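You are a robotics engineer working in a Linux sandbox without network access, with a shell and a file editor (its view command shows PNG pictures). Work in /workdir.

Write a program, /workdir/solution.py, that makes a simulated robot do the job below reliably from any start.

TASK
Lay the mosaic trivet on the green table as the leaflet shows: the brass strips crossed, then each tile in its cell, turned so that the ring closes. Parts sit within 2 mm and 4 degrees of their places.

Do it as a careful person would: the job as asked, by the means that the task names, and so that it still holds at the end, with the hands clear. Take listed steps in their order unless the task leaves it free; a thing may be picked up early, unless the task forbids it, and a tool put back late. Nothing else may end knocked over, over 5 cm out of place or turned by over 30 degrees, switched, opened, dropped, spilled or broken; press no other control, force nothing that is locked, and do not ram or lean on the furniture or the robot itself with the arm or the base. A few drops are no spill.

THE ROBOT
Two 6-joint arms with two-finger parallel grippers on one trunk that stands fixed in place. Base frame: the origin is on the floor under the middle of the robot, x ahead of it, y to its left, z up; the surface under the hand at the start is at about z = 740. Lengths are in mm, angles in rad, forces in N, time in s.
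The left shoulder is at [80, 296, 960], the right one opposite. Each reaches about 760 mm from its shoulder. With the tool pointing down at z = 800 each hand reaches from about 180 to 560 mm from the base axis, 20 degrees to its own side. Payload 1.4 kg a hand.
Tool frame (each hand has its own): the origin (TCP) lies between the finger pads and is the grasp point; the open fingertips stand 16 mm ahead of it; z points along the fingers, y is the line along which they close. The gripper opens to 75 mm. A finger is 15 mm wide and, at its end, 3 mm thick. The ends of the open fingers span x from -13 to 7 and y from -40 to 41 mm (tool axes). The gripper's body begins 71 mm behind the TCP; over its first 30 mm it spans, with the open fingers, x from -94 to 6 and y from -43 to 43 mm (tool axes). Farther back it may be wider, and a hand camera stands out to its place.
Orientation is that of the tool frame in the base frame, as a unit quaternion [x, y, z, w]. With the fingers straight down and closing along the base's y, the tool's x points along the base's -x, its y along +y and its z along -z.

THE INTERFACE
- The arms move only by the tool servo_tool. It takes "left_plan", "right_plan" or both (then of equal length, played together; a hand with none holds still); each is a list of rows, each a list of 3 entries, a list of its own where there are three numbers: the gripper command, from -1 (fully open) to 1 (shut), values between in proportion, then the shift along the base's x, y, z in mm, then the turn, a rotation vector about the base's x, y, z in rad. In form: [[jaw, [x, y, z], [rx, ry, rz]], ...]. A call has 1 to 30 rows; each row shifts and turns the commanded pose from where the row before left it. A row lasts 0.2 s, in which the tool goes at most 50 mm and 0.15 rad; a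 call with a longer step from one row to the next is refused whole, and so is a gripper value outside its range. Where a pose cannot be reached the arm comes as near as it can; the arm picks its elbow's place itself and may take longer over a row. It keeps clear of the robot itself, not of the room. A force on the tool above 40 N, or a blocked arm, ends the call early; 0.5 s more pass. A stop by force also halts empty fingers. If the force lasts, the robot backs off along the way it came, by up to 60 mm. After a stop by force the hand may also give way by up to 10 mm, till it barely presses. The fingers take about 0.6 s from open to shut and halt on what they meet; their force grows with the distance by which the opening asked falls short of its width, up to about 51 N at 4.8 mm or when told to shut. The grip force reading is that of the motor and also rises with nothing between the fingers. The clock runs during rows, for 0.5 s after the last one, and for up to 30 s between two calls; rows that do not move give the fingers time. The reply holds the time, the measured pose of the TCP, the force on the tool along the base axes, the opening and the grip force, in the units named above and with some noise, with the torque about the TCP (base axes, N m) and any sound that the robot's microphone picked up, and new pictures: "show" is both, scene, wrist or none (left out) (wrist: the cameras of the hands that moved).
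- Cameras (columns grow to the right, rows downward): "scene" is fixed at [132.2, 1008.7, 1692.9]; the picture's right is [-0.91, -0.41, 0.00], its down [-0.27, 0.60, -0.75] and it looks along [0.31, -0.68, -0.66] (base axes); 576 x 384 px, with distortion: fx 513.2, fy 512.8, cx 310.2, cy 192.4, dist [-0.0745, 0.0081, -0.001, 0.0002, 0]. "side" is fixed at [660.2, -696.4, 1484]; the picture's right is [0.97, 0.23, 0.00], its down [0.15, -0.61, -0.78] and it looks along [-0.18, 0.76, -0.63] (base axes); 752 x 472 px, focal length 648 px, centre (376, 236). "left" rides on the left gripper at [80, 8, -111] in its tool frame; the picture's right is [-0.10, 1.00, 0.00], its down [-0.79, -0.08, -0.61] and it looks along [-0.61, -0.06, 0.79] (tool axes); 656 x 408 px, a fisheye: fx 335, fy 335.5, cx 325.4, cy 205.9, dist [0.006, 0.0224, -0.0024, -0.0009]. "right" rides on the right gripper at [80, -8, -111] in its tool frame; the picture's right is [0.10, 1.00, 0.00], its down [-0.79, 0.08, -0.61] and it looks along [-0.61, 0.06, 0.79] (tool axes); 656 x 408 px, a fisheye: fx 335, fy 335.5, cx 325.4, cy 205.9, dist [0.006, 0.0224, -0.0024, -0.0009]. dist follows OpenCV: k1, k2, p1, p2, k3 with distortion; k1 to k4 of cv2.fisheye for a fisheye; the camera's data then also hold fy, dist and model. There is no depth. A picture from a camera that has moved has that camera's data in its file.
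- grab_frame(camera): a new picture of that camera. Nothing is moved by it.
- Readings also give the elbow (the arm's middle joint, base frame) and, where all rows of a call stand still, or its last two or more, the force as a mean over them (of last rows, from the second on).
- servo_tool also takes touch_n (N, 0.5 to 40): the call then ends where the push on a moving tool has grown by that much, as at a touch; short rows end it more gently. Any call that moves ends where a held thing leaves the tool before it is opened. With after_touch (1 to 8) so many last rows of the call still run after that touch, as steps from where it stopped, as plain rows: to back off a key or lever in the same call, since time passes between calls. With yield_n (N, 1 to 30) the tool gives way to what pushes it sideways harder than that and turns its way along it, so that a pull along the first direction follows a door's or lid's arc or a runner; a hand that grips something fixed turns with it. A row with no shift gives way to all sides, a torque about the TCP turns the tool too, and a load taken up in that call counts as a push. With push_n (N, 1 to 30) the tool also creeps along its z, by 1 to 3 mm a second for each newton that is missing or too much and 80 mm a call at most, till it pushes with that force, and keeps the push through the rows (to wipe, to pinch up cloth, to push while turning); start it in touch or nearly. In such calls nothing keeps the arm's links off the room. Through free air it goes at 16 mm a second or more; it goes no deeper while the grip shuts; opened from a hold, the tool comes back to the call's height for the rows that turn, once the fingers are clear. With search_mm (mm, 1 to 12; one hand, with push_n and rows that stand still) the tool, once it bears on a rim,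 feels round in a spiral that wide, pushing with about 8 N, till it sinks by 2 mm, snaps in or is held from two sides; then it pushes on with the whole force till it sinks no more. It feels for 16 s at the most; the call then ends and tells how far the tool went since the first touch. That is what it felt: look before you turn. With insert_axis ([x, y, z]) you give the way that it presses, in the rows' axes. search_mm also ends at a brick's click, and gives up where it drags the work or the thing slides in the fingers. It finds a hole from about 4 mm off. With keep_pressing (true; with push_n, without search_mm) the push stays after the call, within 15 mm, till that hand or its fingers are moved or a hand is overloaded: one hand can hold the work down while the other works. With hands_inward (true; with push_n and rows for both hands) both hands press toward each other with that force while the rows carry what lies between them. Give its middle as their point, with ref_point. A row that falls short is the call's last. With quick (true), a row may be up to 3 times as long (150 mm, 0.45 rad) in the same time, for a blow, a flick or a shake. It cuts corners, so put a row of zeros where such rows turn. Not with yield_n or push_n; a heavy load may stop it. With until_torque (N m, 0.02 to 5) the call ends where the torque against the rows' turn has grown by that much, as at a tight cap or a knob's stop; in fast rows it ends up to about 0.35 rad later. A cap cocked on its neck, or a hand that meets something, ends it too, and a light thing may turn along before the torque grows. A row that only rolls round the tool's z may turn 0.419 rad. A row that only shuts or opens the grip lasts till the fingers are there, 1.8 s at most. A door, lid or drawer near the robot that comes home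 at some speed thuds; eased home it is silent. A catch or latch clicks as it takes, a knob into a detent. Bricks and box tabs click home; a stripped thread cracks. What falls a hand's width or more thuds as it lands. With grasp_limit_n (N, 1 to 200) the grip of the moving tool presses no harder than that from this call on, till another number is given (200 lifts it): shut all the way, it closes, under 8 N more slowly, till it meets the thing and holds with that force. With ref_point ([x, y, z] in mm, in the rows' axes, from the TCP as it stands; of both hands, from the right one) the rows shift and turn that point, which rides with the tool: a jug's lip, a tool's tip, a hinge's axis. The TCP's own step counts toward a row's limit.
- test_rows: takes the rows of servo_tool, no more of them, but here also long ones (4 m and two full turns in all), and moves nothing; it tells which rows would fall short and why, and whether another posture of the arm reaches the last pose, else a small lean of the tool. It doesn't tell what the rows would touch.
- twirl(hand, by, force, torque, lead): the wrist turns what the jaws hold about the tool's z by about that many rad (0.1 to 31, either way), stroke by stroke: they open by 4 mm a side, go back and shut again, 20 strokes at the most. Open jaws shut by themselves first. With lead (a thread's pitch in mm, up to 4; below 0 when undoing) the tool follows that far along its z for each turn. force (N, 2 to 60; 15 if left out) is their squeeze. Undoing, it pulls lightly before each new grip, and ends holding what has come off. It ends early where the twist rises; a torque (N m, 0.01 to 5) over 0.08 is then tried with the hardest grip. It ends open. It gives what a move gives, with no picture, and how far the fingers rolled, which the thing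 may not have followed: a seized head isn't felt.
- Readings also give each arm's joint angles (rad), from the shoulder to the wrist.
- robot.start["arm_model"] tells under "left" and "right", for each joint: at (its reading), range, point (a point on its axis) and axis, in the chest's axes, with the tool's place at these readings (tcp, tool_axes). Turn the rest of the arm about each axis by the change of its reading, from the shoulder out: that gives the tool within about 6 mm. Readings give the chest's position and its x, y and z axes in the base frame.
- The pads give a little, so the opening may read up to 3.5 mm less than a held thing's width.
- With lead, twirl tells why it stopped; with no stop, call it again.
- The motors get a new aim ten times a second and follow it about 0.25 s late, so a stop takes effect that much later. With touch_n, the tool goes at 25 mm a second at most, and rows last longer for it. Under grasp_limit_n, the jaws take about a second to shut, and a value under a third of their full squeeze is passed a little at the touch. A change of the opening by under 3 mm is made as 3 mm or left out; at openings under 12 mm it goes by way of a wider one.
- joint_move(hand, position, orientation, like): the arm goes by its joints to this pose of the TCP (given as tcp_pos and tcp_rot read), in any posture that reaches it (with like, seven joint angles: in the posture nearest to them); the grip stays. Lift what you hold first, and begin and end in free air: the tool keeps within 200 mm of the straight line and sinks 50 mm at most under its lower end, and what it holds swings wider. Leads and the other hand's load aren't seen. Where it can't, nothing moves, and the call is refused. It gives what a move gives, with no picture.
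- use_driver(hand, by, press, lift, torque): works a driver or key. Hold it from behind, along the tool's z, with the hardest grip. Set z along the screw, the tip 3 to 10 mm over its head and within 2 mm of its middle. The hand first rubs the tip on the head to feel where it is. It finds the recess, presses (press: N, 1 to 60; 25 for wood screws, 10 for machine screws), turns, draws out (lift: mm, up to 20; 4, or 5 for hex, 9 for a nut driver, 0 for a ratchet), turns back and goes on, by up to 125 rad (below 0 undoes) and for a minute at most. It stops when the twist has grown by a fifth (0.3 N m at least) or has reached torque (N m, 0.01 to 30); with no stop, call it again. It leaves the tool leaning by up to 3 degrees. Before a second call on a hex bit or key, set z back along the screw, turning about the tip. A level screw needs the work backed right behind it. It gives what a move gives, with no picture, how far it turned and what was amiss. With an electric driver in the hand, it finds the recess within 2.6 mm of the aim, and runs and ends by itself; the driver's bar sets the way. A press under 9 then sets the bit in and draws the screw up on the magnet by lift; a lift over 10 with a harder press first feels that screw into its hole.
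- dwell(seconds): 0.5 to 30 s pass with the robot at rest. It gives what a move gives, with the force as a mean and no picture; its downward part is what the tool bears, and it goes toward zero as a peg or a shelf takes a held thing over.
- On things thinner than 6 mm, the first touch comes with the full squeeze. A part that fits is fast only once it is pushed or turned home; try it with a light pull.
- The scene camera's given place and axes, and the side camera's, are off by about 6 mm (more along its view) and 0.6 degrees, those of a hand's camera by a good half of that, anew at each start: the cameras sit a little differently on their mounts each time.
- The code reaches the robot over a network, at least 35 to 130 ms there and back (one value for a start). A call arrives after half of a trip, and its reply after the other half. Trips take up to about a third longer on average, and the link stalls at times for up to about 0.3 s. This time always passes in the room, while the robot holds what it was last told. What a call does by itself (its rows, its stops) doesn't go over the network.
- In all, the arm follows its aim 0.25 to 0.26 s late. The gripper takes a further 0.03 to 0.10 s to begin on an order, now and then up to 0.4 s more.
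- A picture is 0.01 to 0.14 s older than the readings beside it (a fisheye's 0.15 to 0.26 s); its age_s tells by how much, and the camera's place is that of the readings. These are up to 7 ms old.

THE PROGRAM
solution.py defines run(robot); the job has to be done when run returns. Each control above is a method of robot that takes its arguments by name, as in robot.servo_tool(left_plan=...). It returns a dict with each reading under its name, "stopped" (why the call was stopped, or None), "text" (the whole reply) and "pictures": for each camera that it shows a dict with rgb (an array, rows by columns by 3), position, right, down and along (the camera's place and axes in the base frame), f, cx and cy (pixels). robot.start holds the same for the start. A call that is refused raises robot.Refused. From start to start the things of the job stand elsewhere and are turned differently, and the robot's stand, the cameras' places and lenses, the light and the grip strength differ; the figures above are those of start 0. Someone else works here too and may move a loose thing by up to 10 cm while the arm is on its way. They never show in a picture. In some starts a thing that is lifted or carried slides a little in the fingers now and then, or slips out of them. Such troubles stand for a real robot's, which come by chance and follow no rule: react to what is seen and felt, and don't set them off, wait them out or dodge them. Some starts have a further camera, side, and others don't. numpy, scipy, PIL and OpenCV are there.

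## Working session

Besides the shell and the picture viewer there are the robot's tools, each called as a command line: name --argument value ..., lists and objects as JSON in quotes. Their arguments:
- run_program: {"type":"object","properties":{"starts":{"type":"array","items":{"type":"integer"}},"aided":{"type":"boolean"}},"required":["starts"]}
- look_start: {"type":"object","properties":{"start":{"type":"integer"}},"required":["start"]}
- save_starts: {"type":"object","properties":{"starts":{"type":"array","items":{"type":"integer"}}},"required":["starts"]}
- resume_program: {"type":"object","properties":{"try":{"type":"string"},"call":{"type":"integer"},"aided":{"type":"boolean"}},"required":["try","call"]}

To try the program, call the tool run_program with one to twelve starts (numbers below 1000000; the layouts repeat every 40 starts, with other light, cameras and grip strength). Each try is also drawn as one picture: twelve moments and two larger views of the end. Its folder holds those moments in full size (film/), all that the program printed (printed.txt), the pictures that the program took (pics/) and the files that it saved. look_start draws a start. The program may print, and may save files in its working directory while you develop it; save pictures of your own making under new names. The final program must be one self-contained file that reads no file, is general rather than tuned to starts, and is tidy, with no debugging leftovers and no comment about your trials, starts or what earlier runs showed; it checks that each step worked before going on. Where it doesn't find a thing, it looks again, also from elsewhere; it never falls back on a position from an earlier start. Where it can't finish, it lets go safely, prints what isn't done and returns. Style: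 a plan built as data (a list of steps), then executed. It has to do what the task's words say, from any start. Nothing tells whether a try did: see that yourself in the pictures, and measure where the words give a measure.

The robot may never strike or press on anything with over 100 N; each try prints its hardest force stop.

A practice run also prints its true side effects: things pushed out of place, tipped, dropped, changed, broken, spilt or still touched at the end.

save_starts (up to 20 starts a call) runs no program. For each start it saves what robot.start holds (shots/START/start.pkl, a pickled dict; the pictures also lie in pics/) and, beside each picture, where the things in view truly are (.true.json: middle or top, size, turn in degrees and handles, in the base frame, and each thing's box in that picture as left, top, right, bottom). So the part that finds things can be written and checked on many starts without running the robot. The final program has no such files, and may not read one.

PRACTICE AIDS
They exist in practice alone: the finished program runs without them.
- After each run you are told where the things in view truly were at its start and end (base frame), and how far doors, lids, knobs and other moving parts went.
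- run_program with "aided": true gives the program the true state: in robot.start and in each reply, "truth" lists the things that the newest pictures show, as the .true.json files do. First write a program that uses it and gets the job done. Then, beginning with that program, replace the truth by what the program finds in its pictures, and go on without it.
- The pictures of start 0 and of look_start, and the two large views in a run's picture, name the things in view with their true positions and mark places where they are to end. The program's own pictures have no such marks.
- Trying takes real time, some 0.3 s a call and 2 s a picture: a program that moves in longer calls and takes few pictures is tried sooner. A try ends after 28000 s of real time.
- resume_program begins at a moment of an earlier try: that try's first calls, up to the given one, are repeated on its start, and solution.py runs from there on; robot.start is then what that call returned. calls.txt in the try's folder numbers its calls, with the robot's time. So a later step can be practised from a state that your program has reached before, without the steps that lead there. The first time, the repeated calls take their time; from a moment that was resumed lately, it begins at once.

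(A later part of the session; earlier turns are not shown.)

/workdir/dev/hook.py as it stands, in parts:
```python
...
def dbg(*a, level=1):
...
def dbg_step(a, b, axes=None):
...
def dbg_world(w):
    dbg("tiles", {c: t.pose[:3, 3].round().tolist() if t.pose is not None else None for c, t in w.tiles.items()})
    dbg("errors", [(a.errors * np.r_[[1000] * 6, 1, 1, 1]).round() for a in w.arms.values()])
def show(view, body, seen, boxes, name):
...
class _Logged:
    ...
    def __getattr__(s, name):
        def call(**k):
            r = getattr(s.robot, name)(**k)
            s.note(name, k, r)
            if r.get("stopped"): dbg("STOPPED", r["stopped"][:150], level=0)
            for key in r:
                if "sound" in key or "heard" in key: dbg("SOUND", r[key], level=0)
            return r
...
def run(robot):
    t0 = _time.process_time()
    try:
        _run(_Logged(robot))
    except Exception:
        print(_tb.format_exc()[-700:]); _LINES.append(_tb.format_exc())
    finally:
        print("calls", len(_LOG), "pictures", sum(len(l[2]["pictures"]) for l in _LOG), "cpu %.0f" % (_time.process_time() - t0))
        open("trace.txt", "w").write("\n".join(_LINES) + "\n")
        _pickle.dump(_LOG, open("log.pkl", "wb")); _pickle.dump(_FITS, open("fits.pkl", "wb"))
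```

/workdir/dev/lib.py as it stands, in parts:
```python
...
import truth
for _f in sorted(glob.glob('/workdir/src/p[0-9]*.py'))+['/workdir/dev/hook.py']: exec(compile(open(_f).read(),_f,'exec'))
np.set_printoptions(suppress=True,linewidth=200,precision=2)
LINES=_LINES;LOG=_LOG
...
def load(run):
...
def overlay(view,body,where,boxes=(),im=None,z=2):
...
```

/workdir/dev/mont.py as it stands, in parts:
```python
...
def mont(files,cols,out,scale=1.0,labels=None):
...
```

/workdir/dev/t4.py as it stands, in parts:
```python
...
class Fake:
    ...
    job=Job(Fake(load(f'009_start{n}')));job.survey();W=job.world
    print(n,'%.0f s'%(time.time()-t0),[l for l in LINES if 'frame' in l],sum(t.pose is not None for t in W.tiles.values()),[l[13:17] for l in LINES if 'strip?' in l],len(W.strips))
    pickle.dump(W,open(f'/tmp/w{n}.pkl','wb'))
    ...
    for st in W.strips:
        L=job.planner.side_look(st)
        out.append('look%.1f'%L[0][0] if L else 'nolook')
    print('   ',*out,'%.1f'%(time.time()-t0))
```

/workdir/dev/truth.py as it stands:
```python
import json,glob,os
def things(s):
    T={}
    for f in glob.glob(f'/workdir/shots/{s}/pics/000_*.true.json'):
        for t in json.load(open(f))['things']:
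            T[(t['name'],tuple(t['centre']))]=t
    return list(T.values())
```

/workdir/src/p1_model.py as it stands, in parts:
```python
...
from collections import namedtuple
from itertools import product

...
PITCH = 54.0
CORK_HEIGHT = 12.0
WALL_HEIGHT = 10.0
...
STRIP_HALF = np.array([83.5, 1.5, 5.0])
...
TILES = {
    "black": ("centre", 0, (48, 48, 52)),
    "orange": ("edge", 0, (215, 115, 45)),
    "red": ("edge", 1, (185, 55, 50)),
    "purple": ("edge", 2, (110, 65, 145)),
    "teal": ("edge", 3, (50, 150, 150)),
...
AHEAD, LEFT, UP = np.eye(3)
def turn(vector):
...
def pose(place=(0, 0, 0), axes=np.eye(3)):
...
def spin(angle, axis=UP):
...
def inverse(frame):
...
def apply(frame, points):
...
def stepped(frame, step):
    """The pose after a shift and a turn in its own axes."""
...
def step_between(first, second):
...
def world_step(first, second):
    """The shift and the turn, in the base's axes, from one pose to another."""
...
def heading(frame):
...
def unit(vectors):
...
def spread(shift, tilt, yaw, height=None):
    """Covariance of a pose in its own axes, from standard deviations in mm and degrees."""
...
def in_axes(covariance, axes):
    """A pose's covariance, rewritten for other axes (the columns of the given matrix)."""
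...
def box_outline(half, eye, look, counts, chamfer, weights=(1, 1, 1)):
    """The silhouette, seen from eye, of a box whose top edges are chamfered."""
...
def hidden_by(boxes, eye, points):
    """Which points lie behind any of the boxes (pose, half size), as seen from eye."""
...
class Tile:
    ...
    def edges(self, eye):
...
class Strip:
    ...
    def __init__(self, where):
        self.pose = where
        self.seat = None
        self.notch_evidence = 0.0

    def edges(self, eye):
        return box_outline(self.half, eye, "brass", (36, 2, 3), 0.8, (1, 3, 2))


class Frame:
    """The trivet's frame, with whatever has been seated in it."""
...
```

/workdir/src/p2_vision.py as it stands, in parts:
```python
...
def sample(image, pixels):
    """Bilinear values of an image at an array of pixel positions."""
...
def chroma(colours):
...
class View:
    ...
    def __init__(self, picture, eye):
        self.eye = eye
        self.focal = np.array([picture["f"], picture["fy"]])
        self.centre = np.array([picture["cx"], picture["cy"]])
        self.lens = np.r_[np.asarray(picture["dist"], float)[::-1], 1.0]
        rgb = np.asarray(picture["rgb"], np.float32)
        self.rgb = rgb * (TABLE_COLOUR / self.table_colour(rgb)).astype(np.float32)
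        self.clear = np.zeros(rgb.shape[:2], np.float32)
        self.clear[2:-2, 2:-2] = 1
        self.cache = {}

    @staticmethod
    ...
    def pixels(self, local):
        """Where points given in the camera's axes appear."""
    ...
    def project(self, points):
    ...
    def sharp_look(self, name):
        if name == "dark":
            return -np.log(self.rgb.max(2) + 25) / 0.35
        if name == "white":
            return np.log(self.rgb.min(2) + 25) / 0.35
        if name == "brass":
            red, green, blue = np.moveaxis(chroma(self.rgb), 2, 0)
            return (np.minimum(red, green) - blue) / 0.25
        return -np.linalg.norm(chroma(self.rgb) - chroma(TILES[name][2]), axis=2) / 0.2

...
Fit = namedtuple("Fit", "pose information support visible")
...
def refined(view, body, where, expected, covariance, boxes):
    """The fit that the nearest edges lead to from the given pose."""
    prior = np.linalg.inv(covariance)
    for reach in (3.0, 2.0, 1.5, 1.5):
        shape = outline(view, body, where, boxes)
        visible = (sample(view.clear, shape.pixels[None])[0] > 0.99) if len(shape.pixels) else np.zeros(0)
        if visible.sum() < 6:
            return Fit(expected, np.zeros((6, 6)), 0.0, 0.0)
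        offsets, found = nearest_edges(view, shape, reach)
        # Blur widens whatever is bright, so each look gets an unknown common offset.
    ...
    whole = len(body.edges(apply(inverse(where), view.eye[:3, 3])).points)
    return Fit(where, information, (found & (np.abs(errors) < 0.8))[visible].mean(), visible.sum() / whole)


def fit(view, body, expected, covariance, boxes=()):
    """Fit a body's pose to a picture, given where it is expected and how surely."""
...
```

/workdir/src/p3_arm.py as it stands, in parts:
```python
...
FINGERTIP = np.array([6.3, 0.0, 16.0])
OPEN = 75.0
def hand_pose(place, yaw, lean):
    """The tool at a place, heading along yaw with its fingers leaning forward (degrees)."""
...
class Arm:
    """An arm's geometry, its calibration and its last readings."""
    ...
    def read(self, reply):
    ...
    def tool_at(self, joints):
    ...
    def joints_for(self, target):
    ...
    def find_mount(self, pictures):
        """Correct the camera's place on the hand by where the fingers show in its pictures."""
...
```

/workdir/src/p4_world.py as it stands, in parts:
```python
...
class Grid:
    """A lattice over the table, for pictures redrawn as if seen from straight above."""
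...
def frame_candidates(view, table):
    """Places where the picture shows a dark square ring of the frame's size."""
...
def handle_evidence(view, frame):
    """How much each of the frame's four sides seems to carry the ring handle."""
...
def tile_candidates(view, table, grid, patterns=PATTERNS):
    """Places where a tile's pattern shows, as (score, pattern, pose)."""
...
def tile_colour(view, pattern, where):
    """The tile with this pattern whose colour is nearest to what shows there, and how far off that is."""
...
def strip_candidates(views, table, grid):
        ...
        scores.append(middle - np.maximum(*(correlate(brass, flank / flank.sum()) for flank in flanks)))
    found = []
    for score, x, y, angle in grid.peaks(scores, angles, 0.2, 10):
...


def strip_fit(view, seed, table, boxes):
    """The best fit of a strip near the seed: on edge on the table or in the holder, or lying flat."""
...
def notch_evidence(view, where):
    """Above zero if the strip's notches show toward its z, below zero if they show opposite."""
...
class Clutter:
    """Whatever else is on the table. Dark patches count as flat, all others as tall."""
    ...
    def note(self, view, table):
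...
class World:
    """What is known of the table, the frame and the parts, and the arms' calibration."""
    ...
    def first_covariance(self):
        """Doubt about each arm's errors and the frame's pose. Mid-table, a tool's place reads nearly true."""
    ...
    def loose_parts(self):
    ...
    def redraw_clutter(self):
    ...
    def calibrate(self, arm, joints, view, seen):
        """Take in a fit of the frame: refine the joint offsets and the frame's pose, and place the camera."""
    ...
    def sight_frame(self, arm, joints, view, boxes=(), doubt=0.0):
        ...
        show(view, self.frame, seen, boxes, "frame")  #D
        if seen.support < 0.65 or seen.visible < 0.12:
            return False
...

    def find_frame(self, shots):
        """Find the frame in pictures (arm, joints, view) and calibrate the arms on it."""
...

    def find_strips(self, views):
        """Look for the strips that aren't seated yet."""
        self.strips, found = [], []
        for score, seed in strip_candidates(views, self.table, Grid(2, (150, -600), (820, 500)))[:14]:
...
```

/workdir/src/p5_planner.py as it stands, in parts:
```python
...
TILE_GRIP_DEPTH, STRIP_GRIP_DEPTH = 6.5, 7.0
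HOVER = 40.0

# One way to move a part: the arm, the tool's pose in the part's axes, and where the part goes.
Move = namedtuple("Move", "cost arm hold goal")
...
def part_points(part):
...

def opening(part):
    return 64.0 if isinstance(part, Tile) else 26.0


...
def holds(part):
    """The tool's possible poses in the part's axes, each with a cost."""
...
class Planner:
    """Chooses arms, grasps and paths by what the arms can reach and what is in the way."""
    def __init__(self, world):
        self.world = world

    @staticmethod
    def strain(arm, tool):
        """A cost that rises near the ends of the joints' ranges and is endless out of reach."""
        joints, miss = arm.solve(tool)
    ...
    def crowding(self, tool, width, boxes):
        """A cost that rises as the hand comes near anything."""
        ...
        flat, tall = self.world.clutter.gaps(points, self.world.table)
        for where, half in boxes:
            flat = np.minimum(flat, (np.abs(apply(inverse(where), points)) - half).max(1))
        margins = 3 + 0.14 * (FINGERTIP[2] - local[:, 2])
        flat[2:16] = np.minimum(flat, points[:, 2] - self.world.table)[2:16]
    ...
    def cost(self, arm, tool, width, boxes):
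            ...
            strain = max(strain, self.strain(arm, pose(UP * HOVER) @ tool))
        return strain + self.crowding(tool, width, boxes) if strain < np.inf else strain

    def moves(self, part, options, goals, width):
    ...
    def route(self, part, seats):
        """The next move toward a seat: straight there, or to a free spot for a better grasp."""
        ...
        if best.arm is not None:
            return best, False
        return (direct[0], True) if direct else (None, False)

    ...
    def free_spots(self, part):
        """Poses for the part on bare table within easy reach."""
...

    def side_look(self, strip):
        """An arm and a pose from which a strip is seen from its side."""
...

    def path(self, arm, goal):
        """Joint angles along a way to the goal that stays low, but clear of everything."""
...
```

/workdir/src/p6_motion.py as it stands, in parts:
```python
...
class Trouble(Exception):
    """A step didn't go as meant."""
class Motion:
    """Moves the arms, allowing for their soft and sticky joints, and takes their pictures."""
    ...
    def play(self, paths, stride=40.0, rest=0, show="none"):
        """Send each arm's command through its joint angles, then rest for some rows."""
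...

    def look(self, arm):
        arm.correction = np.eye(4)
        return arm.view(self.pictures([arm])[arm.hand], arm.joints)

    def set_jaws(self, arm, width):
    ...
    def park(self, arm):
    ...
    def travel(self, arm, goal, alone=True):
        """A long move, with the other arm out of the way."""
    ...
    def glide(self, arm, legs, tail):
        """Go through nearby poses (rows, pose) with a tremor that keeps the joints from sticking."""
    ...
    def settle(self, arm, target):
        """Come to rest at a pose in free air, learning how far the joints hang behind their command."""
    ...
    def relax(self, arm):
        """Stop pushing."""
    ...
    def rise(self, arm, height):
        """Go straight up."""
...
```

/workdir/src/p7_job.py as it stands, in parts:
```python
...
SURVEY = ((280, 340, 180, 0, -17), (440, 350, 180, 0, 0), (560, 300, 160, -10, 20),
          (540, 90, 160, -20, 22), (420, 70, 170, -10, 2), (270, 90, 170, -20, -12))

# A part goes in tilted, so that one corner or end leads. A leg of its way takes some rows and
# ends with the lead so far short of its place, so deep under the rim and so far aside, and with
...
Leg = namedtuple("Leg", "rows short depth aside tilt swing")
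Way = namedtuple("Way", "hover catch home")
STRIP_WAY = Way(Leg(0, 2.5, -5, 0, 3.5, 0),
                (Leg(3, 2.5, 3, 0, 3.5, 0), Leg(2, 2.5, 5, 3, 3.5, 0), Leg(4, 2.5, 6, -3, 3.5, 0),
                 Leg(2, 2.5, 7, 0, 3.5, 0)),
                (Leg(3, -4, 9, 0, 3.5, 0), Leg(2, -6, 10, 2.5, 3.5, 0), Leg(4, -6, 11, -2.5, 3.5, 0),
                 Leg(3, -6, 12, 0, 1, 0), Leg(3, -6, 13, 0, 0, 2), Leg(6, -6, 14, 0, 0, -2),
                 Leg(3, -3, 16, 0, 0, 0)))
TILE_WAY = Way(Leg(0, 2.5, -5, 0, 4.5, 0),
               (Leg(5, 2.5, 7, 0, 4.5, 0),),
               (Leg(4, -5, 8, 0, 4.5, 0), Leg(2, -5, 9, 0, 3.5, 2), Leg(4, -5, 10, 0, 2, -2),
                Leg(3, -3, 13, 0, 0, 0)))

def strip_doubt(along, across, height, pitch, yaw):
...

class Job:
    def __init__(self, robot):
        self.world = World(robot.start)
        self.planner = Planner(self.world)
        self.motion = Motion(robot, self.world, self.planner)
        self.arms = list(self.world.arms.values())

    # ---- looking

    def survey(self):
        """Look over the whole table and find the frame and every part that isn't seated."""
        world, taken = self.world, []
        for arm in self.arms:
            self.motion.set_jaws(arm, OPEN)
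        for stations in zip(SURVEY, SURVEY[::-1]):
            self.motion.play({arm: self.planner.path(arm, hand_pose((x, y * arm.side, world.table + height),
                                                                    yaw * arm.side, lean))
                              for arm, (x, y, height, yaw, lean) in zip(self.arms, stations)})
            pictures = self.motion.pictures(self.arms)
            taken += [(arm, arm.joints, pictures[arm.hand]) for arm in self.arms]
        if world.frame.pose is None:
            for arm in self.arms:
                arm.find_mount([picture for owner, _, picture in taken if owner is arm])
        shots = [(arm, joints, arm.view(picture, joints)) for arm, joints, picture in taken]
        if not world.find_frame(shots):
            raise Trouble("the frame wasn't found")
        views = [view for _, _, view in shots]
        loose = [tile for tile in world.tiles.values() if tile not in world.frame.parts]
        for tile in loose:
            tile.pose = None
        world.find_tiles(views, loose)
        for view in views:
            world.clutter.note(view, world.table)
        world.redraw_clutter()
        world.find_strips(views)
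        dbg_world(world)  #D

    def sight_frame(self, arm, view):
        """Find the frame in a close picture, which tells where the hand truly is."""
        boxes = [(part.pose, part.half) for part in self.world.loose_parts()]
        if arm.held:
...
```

```bash
cd /workdir && cp -r src /tmp/src_015 && python - <<'EOF'
def sub(f,a,b):
    s=open(f).read(); assert s.count(a)==1,(f,a,s.count(a)); open(f,'w').write(s.replace(a,b))
V='src/p2_vision.py'
sub(V,'''        self.clear[2:-2, 2:-2] = 1
''','''        self.clear[2:-2, 2:-2] = 1
        self.glare = cv2.erode((rgb.min(2) > 235).astype(np.float32), np.ones((5, 5)))
''')
sub(V,'''        return -np.linalg.norm(chroma(self.rgb) - chroma(TILES''','''        if name == "glinting brass":
            glints = cv2.morphologyEx(np.log(self.rgb.mean(2) + 25), cv2.MORPH_TOPHAT, np.ones((7, 7)))
            return self.look("brass") + np.clip(glints - 0.05, 0, 0.4) / 0.14
        return -np.linalg.norm(chroma(self.rgb) - chroma(TILES''')
sub('src/p1_model.py','box_outline(self.half, eye, "brass", (36','box_outline(self.half, eye, "glinting brass", (36')
sub(V,'''    return Fit(where, information, (found & (np.abs(errors) < 0.8))[visible].mean(), visible.sum() / whole)
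''','''    met = found & (np.abs(errors) < 0.8)
    counted = visible & (met | (sample(view.glare, shape.pixels[None])[0] < 0.5))
    groups = counted & (np.abs(shape.edges.along[:, :2].T) > 0.7)
    overall = met[counted].sum() / max(counted.sum(), 1)
    weakest = min([overall] + [met[group].mean() for group in groups if group.sum() >= 12])
    return Fit(where, information, (overall + weakest) / 2, counted.sum() / whole)
''')
sub(V,'''            break
    return best''','''            break
    dbg_fit(view, body, expected, covariance, boxes, best)  #D
    return best''')

W='src/p4_world.py'
sub(W,'if seen.support < 0.65 or seen.visible < 0.12:','if seen.support < 0.55 or seen.visible < 0.12:')
s=open(W).read()
a=s.index('    def find_frame(');b=s.index('    def find_strips(')
s=s[:a]+'''    def frame_fits(self, shots):
        """The fits of the frame, wherever it is, in those pictures (arm, joints, view) that show it well."""
        body, fits = Frame(), []
        for shot in shots:
            view = shot[2]
            for _, x, y, angle in frame_candidates(view, self.table)[:1]:
                where = pose((x, y, self.table + CORK_HEIGHT)) @ spin(angle)
                seen = fit(view, body, where, spread(6, 3, 3, 12))
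                if seen.support > 0.6 and seen.visible > 0.25:
                    fits.append((inverse(view.eye) @ seen.pose, seen, shot))
        fits.sort(key=lambda entry: -entry[1].support * entry[1].visible ** 0.3 / np.linalg.norm(entry[0][:3, 3]) ** 0.5)
        return [entry for entry in fits if entry is fits[0] or (
            np.linalg.norm((entry[1].pose - fits[0][1].pose)[:3, 3]) < 60 and np.linalg.norm(entry[0][:3, 3]) < 480)]

    def find_frame(self, shots):
        """Find the frame and its handle, and calibrate the arms on it. Tells whether it was found."""
        fits = self.frame_fits(shots)
        if not fits:
            return False
        first, known = fits[0][1].pose, self.frame.pose is not None
        self.frame.pose = pose((*first[:2, 3], self.table + CORK_HEIGHT)) @ spin(heading(first))
        for _ in range(1 if known else 2):
            fresh, placed = self.first_covariance(), []
            self.covariance = block_diag(self.covariance[:18, :18], fresh[18:, 18:]) if known else fresh
            for local, seen, (arm, joints, view) in fits:
                view.eye = arm.tool_at(joints) @ arm.mount
                quarter = spin(np.pi / 2 * round((heading(self.frame.pose) - heading(view.eye @ local)) / (np.pi / 2)))
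                turned = Fit(view.eye @ local @ quarter, in_axes(seen.information, quarter[:3, :3]), 1, 1)
                if self.calibrate(arm, joints, view, turned):
                    placed.append((view, inverse(self.frame.pose) @ view.eye))
        for arm, joints, view in shots:
            view.eye = arm.tool_at(joints) @ arm.mount
        for view, eye in placed:
            view.eye = self.frame.pose @ eye
        evidence = sum((handle_evidence(view, self.frame.pose) for view, _ in placed), np.zeros(4))
        quarter = spin(np.argmax(evidence) * np.pi / 2)
        self.frame.pose = self.frame.pose @ quarter
        axes = block_diag(np.eye(18), quarter[:3, :3], quarter[:3, :3])
        self.covariance = axes.T @ self.covariance @ axes
        dbg("frame", len(fits), self.frame.pose[:3, 3], np.degrees(heading(self.frame.pose)), evidence)  #D
        return evidence.max() > 5

    def find_tiles(self, views, height):
        """Look all over the pictures for the tiles whose place isn't known, lying so high over the table."""
        wanted, best = {colour: tile for colour, tile in self.tiles.items() if tile.pose is None}, {}
        patterns = {tile.pattern for tile in wanted.values()}
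        doubt = spread(3, 6, 5, 5) if height else spread(2.5, 1, 5, 3)
        for view in views if wanted else ():
            eye, taken = view.eye[:3, 3], []
            grid = Grid(2.5, eye[:2] - 260, eye[:2] + 340)
            for _, pattern, where in tile_candidates(view, self.table + height, grid, patterns)[:14]:
                colour, mismatch = tile_colour(view, pattern, where)
                if colour not in wanted or mismatch > 35 or any(
                        np.linalg.norm(other - where[:3, 3]) < 40 for other in taken):
                    continue
                seen = fit(view, wanted[colour], where, doubt, self.boxes())
                merit = seen.support * seen.visible / np.sqrt(np.linalg.norm(seen.pose[:3, 3] - eye))
                if seen.support > 0.58 and merit > best.get(colour, (0, None))[0]:
                    best[colour] = merit, seen.pose
                if seen.support > 0.58:
                    taken.append(seen.pose[:3, 3])
        for colour, (_, where) in best.items():
            wanted[colour].pose = where

'''+s[b:]
open(W,'w').write(s)

P='src/p5_planner.py'
sub(P,'''HOVER = 40.0
''','''HOVER = 40.0
ARM_BEAM = pose((0, 0, 795)), np.array([192.0, 500.0, 50.0])
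''')
sub(P,'''        self.world = world

    @staticmethod
    def strain''','''        self.world = world
        self.troubled = []

    @staticmethod
    def strain''')
sub(P,'''        margins = 3 + 0.14''','''        tall = np.minimum(tall, box_gaps(ARM_BEAM, points))
        margins = 3 + 0.14''')
sub(P,'''        for where, half in boxes:
            flat = np.minimum(flat, (np.abs(apply(inverse(where), points)) - half).max(1))
''','''        for box in boxes:
            flat = np.minimum(flat, box_gaps(box, points))
''')
sub(P,'''def opening(part):''','''def box_gaps(box, points):
    return (np.abs(apply(inverse(box[0]), points)) - box[1]).max(1)


def opening(part):''')
sub(P,'''        return strain + self.crowding(tool, width, boxes) if strain < np.inf else strain
''','''        if strain == np.inf:
            return strain
        again = sum(other is arm and np.linalg.norm(step_between(where, tool) / np.repeat([80, 0.5], 3)) < 1
                    for other, where in self.troubled)
        return strain + self.crowding(tool, width, boxes) + 3 * again
''')
s=open(P).read()
a=s.index('    def side_look(');b=s.index('    def path(')
s=s[:a]+'''    def viewpoints(self, place, headings, best_lean):
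        """Arms and poses from which a place is seen along the headings (degrees, cost), best first and unlike."""
        boxes, looks = self.world.boxes(), []
        for arm, (yaw, extra), lean, distance in product(self.world.arms.values(), headings,
                                                         (-15, 0, 15, 30, 42), (185, 240)):
            sight = apply(arm.mount, distance * np.array([0, -np.sin(0.3), np.cos(0.3)]))
            tool = hand_pose(place, yaw, lean) @ pose(-sight)
            strain = self.strain(arm, tool)
            if strain < np.inf and not hidden_by([ARM_BEAM], (tool @ arm.mount)[:3, 3], (place - 30 * AHEAD)[None])[0]:
                looks.append((strain + self.crowding(tool, OPEN, boxes) + extra + ((lean - best_lean) / 25) ** 2
                              + (distance - 185) / 40 + np.linalg.norm((tool - arm.tool)[:3, 3]) / 300, yaw, arm, tool))
        looks.sort(key=lambda look: look[0])
        while looks and looks[0][0] < 15:
            _, yaw, arm, tool = looks[0]
            yield arm, tool
            looks = [look for look in looks if np.cos(np.radians(look[1] - yaw)) < 0.85]

    def views_of(self, part):
        """Viewpoints for a part: a strip from its side, a tile from above."""
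        if isinstance(part, Tile):
            return self.viewpoints(part.pose[:3, 3], [(yaw, 0) for yaw in range(-120, 121, 40)], 5)
        along = np.degrees(heading(part.pose))
        return self.viewpoints(part.pose[:3, 3], [(along + side * (90 + off), (off / 30) ** 2)
                                                  for side in (-1, 1) for off in (0, -25, 25, -45, 45)], 22)

'''+s[b:]
open(P,'w').write(s)
sub('src/p1_model.py','from itertools import product','from itertools import islice, product')

M='src/p6_motion.py'
sub(M,'''    def look(self, arm):
        arm.correction = np.eye(4)
        return arm.view(self.pictures([arm])[arm.hand], arm.joints)
''','''    def look(self, arm):
        return arm.view(self.pictures([arm])[arm.hand], arm.joints)
''')

J='src/p7_job.py'
s=open(J).read()
a=s.index('class Job:')
s=s[:a]+'''class Job:
    def __init__(self, robot):
        self.world = World(robot.start)
        self.planner = Planner(self.world)
        self.motion = Motion(robot, self.world, self.planner)
        self.arms = list(self.world.arms.values())
        self.surveys = 0
        self.sure = False

    # ---- looking

    def survey(self):
        """Look over the whole table, each time from other places, for the frame and every loose part."""
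        world, taken = self.world, []
        ahead, aside, swing = SURVEY_SHIFTS[self.surveys % len(SURVEY_SHIFTS)]
        self.surveys += 1
        for arm in self.arms:
            self.motion.set_jaws(arm, OPEN)
        for stations in zip(SURVEY, SURVEY[::-1]):
            self.motion.play({arm: self.planner.path(arm, hand_pose(
                (x + ahead, (y + aside) * arm.side, world.table + height), (yaw + swing) * arm.side, lean))
                for arm, (x, y, height, yaw, lean) in zip(self.arms, stations)})
            pictures = self.motion.pictures(self.arms)
            taken += [(arm, arm.joints, pictures[arm.hand]) for arm in self.arms]
        if world.frame.pose is None:
            for arm in self.arms:
                arm.find_mount([picture for owner, _, picture in taken if owner is arm])
        shots = [(arm, joints, arm.view(picture, joints)) for arm, joints, picture in taken]
        if not world.find_frame(shots):
            raise Trouble("the frame wasn't found")
        world.find_parts([view for _, _, view in shots])
        dbg_world(world)  #D

    def looks_at(self, part, count):
        """Pictures of a part from some unlike viewpoints, taken as they are asked for."""
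        for arm, tool in islice(self.planner.views_of(part), count):
            self.motion.set_jaws(arm, OPEN)
            self.motion.travel(arm, tool)
            yield arm, self.motion.look(arm)

    def sight_frame(self, arm, view):
        """Find the frame in a close picture, which tells where the hand truly is."""
        boxes = [(part.pose, part.half) for part in self.world.loose_parts()]
        if arm.held:
            boxes.append((arm.tool @ arm.grip, arm.held.half))
        found = any(self.world.sight_frame(arm, arm.joints, view, boxes, doubt)
                    for doubt in (spread(0.3, 0.01, 0.1, 0.01), spread(8, 0.01, 4, 0.01)))
        if found:
            arm.correction = view.eye @ inverse(arm.tool_at(arm.joints) @ arm.mount)
        return found

    def sight_part(self, view, part, doubt):
        boxes = self.world.boxes(part)
        seen = fit(view, part, part.pose, doubt, boxes)
        show(view, part, seen, boxes, part.name)  #D
        dbg("    part sup %.2f vis %.2f" % (seen.support, seen.visible), dbg_step(part.pose, seen.pose))  #D
        if seen.support < 0.5 or seen.visible < 0.25:
            raise Trouble(f"the {part.name} isn't where it was")
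        part.pose = seen.pose

    def sight_held(self, arm):
        """See how the part sits in the fingers and where they are over the frame."""
        arm.correction = np.eye(4)
        view, part = self.motion.look(arm), arm.held
        self.check_grip(arm)
        doubts = ((spread(2, 2, 1), spread(5, 7, 2)) if isinstance(part, Tile)
                  else (strip_doubt(3, 0.7, 0.5, 0.3, 0.7), strip_doubt(8, 1, 2, 2, 1)))
        for doubt, least in zip(doubts, (0.7, 0.5)):
            seen = fit(view, part, arm.tool @ arm.grip, doubt)
            show(view, part, seen, (), "held")  #D
            dbg("    held sup %.2f vis %.2f" % (seen.support, seen.visible), dbg_step(arm.tool @ arm.grip, seen.pose))  #D
            if seen.support > least:
                arm.grip = inverse(arm.tool) @ seen.pose
                break
        if not self.sight_frame(arm, view):
            raise Trouble("the frame isn't where it was")

    def inspect(self, strip):
        """Look at a strip from its side, to see how it lies and where its notches are."""
        for _, view in self.looks_at(strip, 3):
            boxes = self.world.boxes(strip)
            seen = strip_fit(view, strip.pose, self.world.table, boxes)
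            show(view, strip, seen, boxes, "side")  #D
            evidence = notch_evidence(view, seen.pose)
            dbg("    side sup %.2f vis %.2f notch %.2f" % (seen.support, seen.visible, evidence), seen.pose[:3, 3], np.degrees(seen.pose[2, :2]))  #D
            if seen.support > 0.65 and seen.visible > 0.5 and abs(evidence) > 0.6:
                strip.pose = seen.pose
                if abs(strip.pose[2, 0]) < 0.035 and abs(strip.pose[2, 2]) > 0.9:
                    strip.pose = pose(seen.pose[:3, 3]) @ spin(heading(seen.pose))
                strip.pose = strip.pose @ spin(0 if evidence > 0 else np.pi, AHEAD)
                strip.inspected = True
                return
        raise Trouble("a strip isn't where it was")

    def shows_seated(self, view, part, seat):
        where, tile = self.world.frame.pose @ seat, isinstance(part, Tile)
        boxes = [box for box in self.world.boxes(part) if not np.allclose(box[0], where)]
        seen = fit(view, part, where, spread(0.6, 3, 0.8, 3) if tile else strip_doubt(0.6, 0.6, 3, 2, 0.3), boxes)
        show(view, part, seen, boxes, "seat")  #D
        off = apply(inverse(where) @ seen.pose, part_points(part)) - part_points(part)
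        dbg("    SEAT sup %.2f vis %.2f" % (seen.support, seen.visible), dbg_step(where, seen.pose, self.world.frame.pose), np.abs(off).max(0))  #D
        return seen.support > 0.55 and seen.visible > 0.3 and np.abs(off).max() < 2.3

    def confirm(self, part, seat):
        """Whether the part is in its seat, as seen from up to three sides."""
        part.pose = self.world.frame.pose @ seat
        return any(self.sight_frame(arm, view) and self.shows_seated(view, part, seat)
                   for arm, view in self.looks_at(part, 3))

    # ---- picking up and setting down

    def align(self, arm, target, point, within):
        """Settle till a point that rides with the tool is near enough along, across, in height and in yaw."""
        across = target[:3, 1] * (1, 1, 0)
        for attempt in range(6):
            miss = (arm.tool @ point - target @ point)[:3] @ np.c_[np.cross(across, UP), across, UP]
            miss = np.r_[miss, np.degrees(world_step(target, arm.tool)[5])]
            dbg("    align", miss.round(1))  #D
            if np.abs(miss / within).max() < 1 + 0.15 * attempt:
                return
            self.motion.settle(arm, target)
        raise Trouble("the hand doesn't get to its place")

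    def check_grip(self, arm):
        if not -3.6 < arm.width - 2 * arm.held.half[1] < 1.5 or arm.width < 0.6:
            part, arm.held = arm.held, None
            raise Trouble(f"the {part.name} isn't between the fingers")

    def pick(self, arm, part, hold):
        motion, tile = self.motion, isinstance(part, Tile)
        motion.set_jaws(arm, opening(part))
        grasp = part.pose @ hold
        motion.travel(arm, pose(UP * HOVER + unit(grasp[:3, 0] * (1, 1, 0)) * (0 if tile else 35)) @ grasp)
        self.sight_part(motion.look(arm), part, spread(8, 2, 6, 4) if tile else strip_doubt(6, 5, 3, 0.3, 3))
        motion.play({arm: [arm.joints_for(pose(UP * 22) @ part.pose @ hold) + arm.sag]}, 15.0)
        motion.settle(arm, pose(UP * 1) @ part.pose @ hold)
        self.sight_part(motion.look(arm), part, spread(2, 1, 2) if tile else strip_doubt(0.8, 2, 0.5, 0.1, 1))
        self.align(arm, part.pose @ hold, np.r_[0, 0, FINGERTIP[2], 1], (4, 3, 1.8, 2.5) if tile else (4, 1.5, 2, 1.2))
        motion.set_jaws(arm, 0)
        dbg("    width", arm.width)  #D
        slip = step_between(inverse(hold), inverse(arm.tool) @ part.pose)
        closing = np.tile(np.abs(hold[:3, 1]) > 0.5, 2)
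        arm.held, arm.grip = part, stepped(inverse(hold), slip * (closing ^ [True, True, True, False, False, False]))
        self.check_grip(arm)
        motion.rise(arm, 30)

    def let_go(self, arm, width):
        self.motion.relax(arm)
        arm.held.pose, arm.held = arm.tool @ arm.grip, None
        self.motion.set_jaws(arm, width)
        self.motion.rise(arm, 30)

    def set_down(self, arm, goal):
        part = arm.held
        self.motion.travel(arm, pose(UP * 15) @ goal @ inverse(arm.grip))
        self.motion.glide(arm, [(7, pose(UP * -7) @ goal @ inverse(arm.grip))], 5)
        self.let_go(arm, opening(part))

    # ---- putting in

    def leading_corner(self, arm, seat):
        """The direction, in the frame's axes, of the end or corner that goes in first: one that the camera sees."""
        lead = np.round(unit((seat @ inverse(arm.grip))[:3, 0] * (1, 1, 0)))
        if isinstance(arm.held, Strip):
            return lead
        sideways = np.cross(UP, lead)
        beside = [np.linalg.norm((other.seat - seat)[:3, 3] - PITCH * sideways) < 9 for other in self.world.frame.parts]
        return lead - sideways if any(beside) else lead + sideways

    def insert(self, arm, seat):
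        """Lower the part's lead into its seat, push it against the sides there, and then all of it down."""
        frame, motion, part = self.world.frame, self.motion, arm.held
        way = TILE_WAY if isinstance(part, Tile) else STRIP_WAY
        lead = self.leading_corner(arm, seat)
        corner = seat[:3, 3] + lead * part.half[0] - UP * part.half[2]
        leading = inverse(seat) @ np.r_[corner, 1]

        def tool(leg):
            place = corner - lead * leg.short + np.cross(UP, lead) * leg.aside + UP * (WALL_HEIGHT - leg.depth)
            axes = turn(UP * np.radians(leg.swing)) @ turn(np.cross(UP, lead) * np.radians(leg.tilt))
            return frame.pose @ pose(place, axes) @ pose(-corner) @ seat @ inverse(arm.grip)

        def follow(legs, tail):
            motion.glide(arm, [(leg.rows, tool(leg)) for leg in legs], tail)
            where = inverse(frame.pose) @ arm.tool @ arm.grip
            dbg("    went lead", ((where @ leading)[:3] - corner).round(1), dbg_step(seat, where, np.eye(4)), lead[:2], arm.width)  #D
            return where

        motion.travel(arm, tool(way.hover._replace(depth=-20)))
        for _ in range(4):
            self.sight_held(arm)
            motion.settle(arm, tool(way.hover))
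            self.sight_frame(arm, motion.look(arm))
            self.align(arm, tool(way.hover), arm.grip @ leading, way.aim)
            if (follow(way.catch, 3) @ leading)[2] < WALL_HEIGHT - 1.8:
                if (follow(way.home, 4) - seat)[2, 3] < way.proud:
                    return self.let_go(arm, way.release)
            self.motion.look(arm)  #D
            motion.rise(arm, 22)
        raise Trouble(f"the {part.name} doesn't go in")

    def lay(self, part, seats):
        """Bring a part to one of its seats, by way of a better place for grasping if need be."""
        frame = self.world.frame
        for _ in range(4):
            move, final = self.planner.route(part, [frame.pose @ seat for seat in seats])
            if move is None:
                raise Trouble(f"the {part.name} is out of reach")
            dbg("  move", part.name, move.arm.hand, "cost %.1f" % move.cost, final, "lean %.0f" % np.degrees(np.arcsin(-(part.pose @ move.hold)[2, 0])), "from", part.pose[:2, 3].round(), "to", move.goal[:2, 3].round())  #D
            seat = min(seats, key=lambda seat: np.abs(frame.pose @ seat - move.goal).sum())
            self.pick(move.arm, part, move.hold)
            if not final:
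                self.set_down(move.arm, move.goal)
                continue
            self.insert(move.arm, seat)
            view = self.motion.look(move.arm) if isinstance(part, Tile) else None
            if not (view and self.sight_frame(move.arm, view) and self.shows_seated(view, part, seat)
                    or self.confirm(part, seat)):
                raise Trouble(f"the {part.name} isn't in its seat")
            part.seat = seat
            return frame.parts.append(part)
        raise Trouble(f"the {part.name} doesn't get to its seat")

    def lay_strip(self, seat):
        loose = [part for part in self.world.loose_parts() if isinstance(part, Strip)]
        for strip in sorted(loose, key=lambda strip: np.linalg.norm((strip.pose - self.world.frame.pose)[:2, 3])):
            if not strip.inspected:
                self.inspect(strip)
            if strip.pose[2, 2] * seat[2, 2] > 0.9:
                return self.lay(strip, [seat, seat @ spin(np.pi)])
        raise Trouble("no strip stands the right way up")

    def lay_tile(self, colour):
        tile = self.world.tiles[colour]
        if tile.pose is None:
            raise Trouble(f"the {tile.name} wasn't found")
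        seats = [tile.home @ spin(quarter * np.pi / 2) for quarter in range(4 if tile.pattern == "centre" else 1)]
        self.lay(tile, seats)

    # ---- going through the plan

    def free_hands(self):
        """Lift the hands off whatever they touch, and set down what they hold on bare table."""
        for arm in self.arms:
            if arm.held and arm.width < 0.6:
                arm.held = None
            if not arm.held:
                self.motion.set_jaws(arm, min(arm.width + 14, OPEN))
            if arm.tool[2, 3] < self.world.table + 70:
                self.motion.rise(arm, 30)
        for arm in self.arms:
            if arm.held:
                self.set_down(arm, self.planner.resting_place(arm))

    def attempt(self, step):
        """Do a step, starting afresh from a new look at the table after any trouble."""
        for _ in range(ATTEMPTS):
            try:
                if not self.sure:
                    self.free_hands()
                    self.survey()
                    self.sure = True
                step.action(self, step.subject)
                return True
            except Trouble as trouble:
                print(f"{step.name}: {trouble}")
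                dbg("TROUBLE", trouble)  #D
                self.planner.troubled += [(arm, arm.tool) for arm in self.arms]
                self.sure = False
        return False

    def leave(self):
        for _ in range(3):
            try:
                self.free_hands()
                for arm in self.arms:
                    self.motion.park(arm)
                return
            except Trouble as trouble:
                print(f"clearing the hands: {trouble}")


# ---------------------------------------------------------------------------- the plan

# A step that is needed has to be done before any later one can be.
Step = namedtuple("Step", "name action subject needed")
NOTCHES_UP = pose((0, 0, STRIP_HALF[2])) @ spin(np.pi / 2)
NOTCHES_DOWN = pose((0, 0, STRIP_HALF[2])) @ spin(np.pi, AHEAD)
ATTEMPTS = 4

PLAN = [
    Step("lower strip near the handle", Job.lay_strip, pose(AHEAD * PITCH / 2) @ NOTCHES_UP, True),
    Step("lower strip far from the handle", Job.lay_strip, pose(-AHEAD * PITCH / 2) @ NOTCHES_UP, True),
    Step("upper strip on the left", Job.lay_strip, pose(LEFT * PITCH / 2) @ NOTCHES_DOWN, True),
    Step("upper strip on the right", Job.lay_strip, pose(-LEFT * PITCH / 2) @ NOTCHES_DOWN, True),
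    *(Step(f"{colour} tile", Job.lay_tile, colour, False)
      for colour in ("black", "purple", "teal", "red", "orange", "brown", "yellow", "green", "blue")),
]


def run(robot):
    job, undone = Job(robot), []
    for index, step in enumerate(PLAN):
        dbg("STEP", step.name)  #D
        if not job.attempt(step):
            undone += PLAN[index:] if step.needed else [step]
            if step.needed:
                break
    job.leave()
    print("Not done: " + ", ".join(step.name for step in undone) if undone else "The trivet is laid.")
'''
s=s.replace('''(270, 90, 170, -20, -12))
''','''(270, 90, 170, -20, -12))
SURVEY_SHIFTS = ((0, 0, 0), (-25, -35, 22), (15, 40, -22))
''')
s=s.replace('''Way = namedtuple("Way", "hover catch home")''','''Way = namedtuple("Way", "hover catch home aim proud release")''')
s=s.replace('''Leg(3, -3, 16, 0, 0, 0)))''','''Leg(3, -3, 16, 0, 0, 0)),
                (1.6, 1.3, 4, 0.8), 2.5, 14.0)''').replace('''Leg(3, -3, 13, 0, 0, 0)))''','''Leg(3, -3, 13, 0, 0, 0)),
               (2.0, 2.0, 4.5, 1.0), 7.0, 53.0)''')
open(J,'w').write(s)
sub('src/p1_model.py','self.notch_evidence = 0.0','self.inspected = False')
s=open(W).read()
s+='''
    def find_parts(self, views):
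        """Find every part that isn't seated, and map the rest of what is on the table."""
        self.strips = []
        for tile in self.tiles.values():
            if tile not in self.frame.parts:
                tile.pose = None
        for height in (0, CORK_HEIGHT, CORK_HEIGHT + WALL_HEIGHT):
            self.find_tiles(views, height)
        self.clutter = Clutter()
        for view in views:
            self.clutter.note(view, self.table)
        self.redraw_clutter()
        self.find_strips(views)
'''
s=s.replace('self.strips, found = [], []','found = []')
open(W,'w').write(s)
sub(P,'''    def viewpoints(''','''    def resting_place(self, arm):
        """Where the arm can set down what it holds."""
        part = arm.held
        part.pose = arm.tool @ arm.grip
        moves = self.moves(part, [(0, arm, inverse(arm.grip))], self.free_spots(part), opening(part))
        if not moves:
            raise Trouble(f"there is no room to set the {part.name} down")
        return moves[0].goal

    def viewpoints(''')
EOF
cat >> dev/hook.py <<'EOF'
_FITARGS = []
def dbg_fit(view, body, expected, covariance, boxes, best):
    import sys as _s
    kind = ("frame", [(getattr(p, "colour", None), p.seat) for p in body.parts]) if isinstance(body, Frame) else ("tile", body.colour) if isinstance(body, Tile) else ("strip", None) if isinstance(body, Strip) else None
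    f = _s._getframe(2); names = [f.f_code.co_name, f.f_back.f_code.co_name]
    if kind and getattr(view, "origin", None): _FITARGS.append(dict(origin=view.origin, eye=view.eye.copy(), kind=kind, expected=expected, cov=covariance, boxes=list(boxes), by=names, best=tuple(best)))
_view0 = Arm.view
def _view(self, picture, joints):
    v = _view0(self, picture, joints); v.origin = (picture.get("_n"), self.hand, self.mount, self.width); return v
Arm.view = _view
EOF
python - <<'EOF'
s=open('/workdir/dev/hook.py').read()
s=s.replace('''            s.note(name, k, r)
''','''            for p in (r.get("pictures") or {}).values(): p["_n"] = len(_LOG)
            s.note(name, k, r)
''').replace('''_pickle.dump(_FITS, open("fits.pkl", "wb"))''','''_pickle.dump(_FITS, open("fits.pkl", "wb")); _pickle.dump(_FITARGS, open("fitargs.pkl", "wb"))''')
s=s.replace('''    dbg("tiles",''','''    dbg("strips", [t.pose[:3, 3].round().tolist() for t in w.strips])
    dbg("tiles",''')
open('/workdir/dev/hook.py','w').write(s)
s=open('/workdir/dev/t4.py').read()
s=s.replace("[l for l in LINES if 'frame' in l]","[l[-20:].split()[-1] for l in LINES if 'frame sup' in l][-7:],[l[9:] for l in LINES if l[4:9]=='frame']")
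s=s.replace("""        L=job.planner.side_look(st)
        out.append('look%.1f'%L[0][0] if L else 'nolook')""","""        out.append('looks%d'%len(list(job.planner.views_of(st))))""")
open('/workdir/dev/t4.py','w').write(s)
EOF
./build.sh && (python dev/t4.py 0 5 7 12 16 > /tmp/o1 2>&1 & python dev/t4.py 19 20 23 25 26 > /tmp/o2 2>&1; wait; cat /tmp/o1 /tmp/o2 | cut -c1-330)
```

```text
1684 solution.py
0 26 s ['1.3', '0.1', '0.8', '0.0', '1.1', '0.9', '1.2'] [' 6 [532.27 109.51 751.56] 0.09428560631835485 [ 43.77   1.04  -0.99 -19.74]'] 9 ['0.96', '0.92', '0.98', '0.77', '0.00', '0.00'] 4
    bla:l0.1/20 ora:l0.3/28 red:r3.5S/49 pur:l1.5S/35 tea:l2.3/-16 gre:l9.3/43 blu:l7.0/43 yel:r12.9/50 bro:l5.1/20 looks4 looks5 looks5 looks5 12.8
5 25 s ['0.2', '0.3', '1.5', '61.5', '2.3', '3.8', '10.2'] [' 8 [481.01   7.07 751.74] -0.13084677995282373 [ 89.63   9.69   1.57 -13.83]'] 9 ['1.22', '0.96', '0.84', '0.78', '0.01', '0.01', '0.01'] 4
    bla:l0.3/20 ora:l0.7S/20 red:r0.7/35 pur:l4.9/19 tea:l0.5/28 gre:l6.1/42 blu:r5.7S/35 yel:r5.4/35 bro:l5.0/27 looks5 looks5 looks5 looks5 9.4
7 25 s ['1.9', '0.0', '0.5', '0.1', '56.8', '74.8', '1.4'] [' 6 [531.36 -90.47 751.79] 0.08573587599309226 [20.03 -7.07 -7.12 -5.28]'] 9 ['0.93', '0.86', '0.58', '0.75', '0.03', '0.00'] 4
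    bla:r0.0/20 ora:l1.1S/35 red:r1.2S/28 pur:l0.7/28 tea:NONE gre:r5.7/42 blu:r12.3S/48 yel:r8.1/49 bro:l4.9S/20 looks5 looks5 looks5 looks4 12.1
12 22 s ['0.2', '3.7', '0.0', '1.0', '0.3', '1.2', '3.1'] [' 7 [480.91 109.22 751.69] -0.12580287078265898 [54.85 -2.87 -2.78 -3.6 ]'] 9 ['0.83', '0.75', '0.61', '0.47', '0.01', '0.00', '0.00', '0.00', '0.00', '0.00', '0.00'] 4
    bla:l0.2/20 ora:l0.2S/20 red:r2.1S/35 pur:l3.8S/35 tea:l0.4/27 gre:l4.8/20 blu:l5.5/35 yel:l6.1S/42 bro:r4.8/20 looks6 looks6 looks6 looks6 6.3
16 22 s ['0.1', '0.0', '1.2', '1.1', '3.2', '0.4', '2.5'] [' 7 [481.68 -41.86 751.53] -0.15855504258034603 [ 75.99 -13.06  -1.85   0.07]'] 9 ['0.89', '0.89', '0.85', '0.70', '0.03'] 4
    bla:r0.3/20 ora:l0.8/35 red:r3.6/20 pur:l0.3/28 tea:l1.2S/20 gre:l4.9S/21 blu:r5.7/35 yel:r5.6/34 bro:l6.7S/41 looks5 looks5 looks5 looks5 9.7
19 25 s ['0.0', '0.6', '0.1', '106.9', '50.7', '1.6', '4.6'] [' 7 [530.25 -92.07 751.67] -0.1915221038438436 [ 32.83  -0.    -1.39 -12.14]'] 9 ['1.47', '1.35', '1.23', '1.00', '0.01'] 4
    bla:l2.2/49 ora:r0.2/28 red:r7.1S/41 pur:r0.0/20 tea:l0.7S/19 gre:r6.7/42 blu:r6.1S/20 yel:r5.9S/41 bro:l8.2/42 looks5 looks5 looks4 looks5 12.0
20 23 s ['48.4', '0.1', '0.2', '0.4', '4.7', '4.0', '49.6'] [' 6 [488.93   6.39 749.36] -1.183159591115093 [60.82 -9.16 -0.53 -8.89]'] 9 ['0.92', '1.20', '0.87', '0.79', '0.00', '0.00'] 4
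    bla:l0.6/37 ora:l0.1/21 red:r4.9/28 pur:r2.2/49 tea:l5.0/19 gre:r4.9/20 blu:l6.4S/42 yel:r6.2/42 bro:l5.0/9 looks4 looks4 looks4 looks5 7.4
23 22 s ['3.6', '0.9', '0.0', '1.3', '0.0', '3.2', '0.9'] [' 5 [481.61   7.43 751.7 ] -0.37044797144807834 [ 58.6   24.55  -1.29 -11.87]'] 9 ['1.29', '1.15', '0.88', '0.88', '0.01', '0.01', '0.00'] 4
    bla:l0.1/20 ora:l0.2/28 red:r0.3/29 pur:l2.6/9 tea:r4.8/34 gre:l6.3S/41 blu:r5.8S/35 yel:l4.8/19 bro:l4.8/19 looks5 looks5 looks6 looks5 7.4
25 22 s ['0.0', '1.5', '0.2', '0.6', '48.8', '2.1', '2.2'] [' 7 [481.59   7.13 751.83] -0.16313691385106396 [67.67 -5.67 -1.   -8.85]'] 9 ['1.02', '1.03', '0.95', '1.02', '0.00', '0.00'] 4
    bla:l0.1/20 ora:l0.9S/28 red:r0.6S/20 pur:l5.9/42 tea:l3.5/20 gre:r5.4/35 blu:r6.9S/41 yel:l5.0S/20 bro:l6.7/48 looks5 looks4 looks5 looks4 10.2
26 22 s ['0.1', '0.2', '1.8', '2.6', '1.7', '32.9', '10.8'] [' 7 [480.71   5.24 752.09] -0.3422195111043656 [65.95 -0.48 -0.64 -0.81]'] 9 ['1.14', '0.62', '0.00', '0.34', '0.20', '0.02', '0.00', '0.00'] 4
    bla:l0.7/35 ora:l0.8/29 red:r0.6S/29 pur:l5.7S/41 tea:NONE gre:r5.9/41 blu:r5.3/36 yel:r7.5/50 bro:r5.1S/19 looks5 looks4 looks4 looks5 11.7
```

```bash
cd /workdir && cat > dev/t9.py <<'EOF'
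from lib import *
exec(open('/workdir/dev/t4.py').read().split('for n in')[0])
orig=World.calibrate;ims=[];L=[]
def cal(s,arm,j,view,seen):
    st=step_between(s.frame.pose,seen.pose);im=overlay(view,s.frame,seen.pose,z=1.6)[::-1,::-1].copy()
    c=view.project(seen.pose[:3,3][None])[0]*1.6;c=np.array(im.shape[1::-1])-c;x,y=np.clip(c-[260,190],0,np.array(im.shape[1::-1])-[520,380]).astype(int)
    ok=orig(s,arm,j,view,seen);print(n,arm.hand,LINES[-1][-10:],st[:3].round(),np.degrees(st[3:]).round(1),'dist %.0f'%np.linalg.norm((view.eye-seen.pose)[:3,3]))
    if (not ok or n=='20') and len(ims)<9 and not any(view is v for v in V): ims.append(im[y:y+380,x:x+520]);L.append(n+LINES[-1][-10:]);V.append(view)
    return ok
World.calibrate=cal;V=[]
World.find_parts=lambda *a:0
for n in sys.argv[1:]:
    job=Job(Fake(load(f'009_start{n}')));job.survey()
mont(ims,3,'/workdir/view/a.png',1,L)
EOF
python dev/t9.py 20 19 7 | awk 'NR<=7||(NR>12&&NR<=19)||(NR>26&&NR<=32)'
```

```text
20 right 00 chi 0.7 [ 0. -0.  2.] [ 1.1  1.  -0. ] dist 268
20 right 00 chi 0.6 [-1.  1. -1.] [ 0.3  0.4 -0.1] dist 322
20 left 0 chi 21.1 [37. -7.  1.] [-2.8 -5.9  0.5] dist 487
20 left 00 chi 6.0 [-1.  3.  7.] [ 0.8 -1.5  1. ] dist 400
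20 right 00 chi 4.8 [-0. -3. -7.] [-0.6  0.5  0.2] dist 479
20 right 0 chi 48.4 [-1. -6.  0.] [1.6 0.8 1.2] dist 401
20 right 00 chi 0.1 [0. 2. 2.] [ 0.2 -0.1  0.1] dist 267
19 right 00 chi 1.1 [0. 0. 1.] [ 2.2 -0.6  0. ] dist 250
19 right 00 chi 1.1 [-1. -4. -1.] [-0.   0.3  0.1] dist 329
19 left 00 chi 2.5 [10. -6. -1.] [-0.1 -0.2  3.7] dist 352
19 right  chi 107.7 [-14. -13.   9.] [-2.6 -0.4 -0.6] dist 406
19 right 0 chi 48.1 [-2. -7.  1.] [1.5 1.3 1.5] dist 335
19 left 00 chi 2.5 [-3.  2.  0.] [ 0.4 -0.1 -0.3] dist 378
19 left 00 chi 5.5 [-8. 20.  5.] [ 2.  -0.7  1.2] dist 472
7 right 00 chi 0.2 [ 0. -0.  2.] [ 0.5 -1.5  0. ] dist 253
7 right 00 chi 3.0 [ -0. -11.   0.] [-1.1 -0.3  0.3] dist 332
7 left 00 chi 0.5 [ 1. -6.  3.] [-0.9 -0.6 -0.8] dist 336
7 right 0 chi 51.4 [-10. -19.   9.] [-0.4  0.5  0.1] dist 403
7 right 0 chi 81.4 [ 9. -0. -9.] [1.6 1.5 1.2] dist 354
7 left 00 chi 1.9 [-4. -5.  1.] [-0.6  0.2 -0.4] dist 371
```

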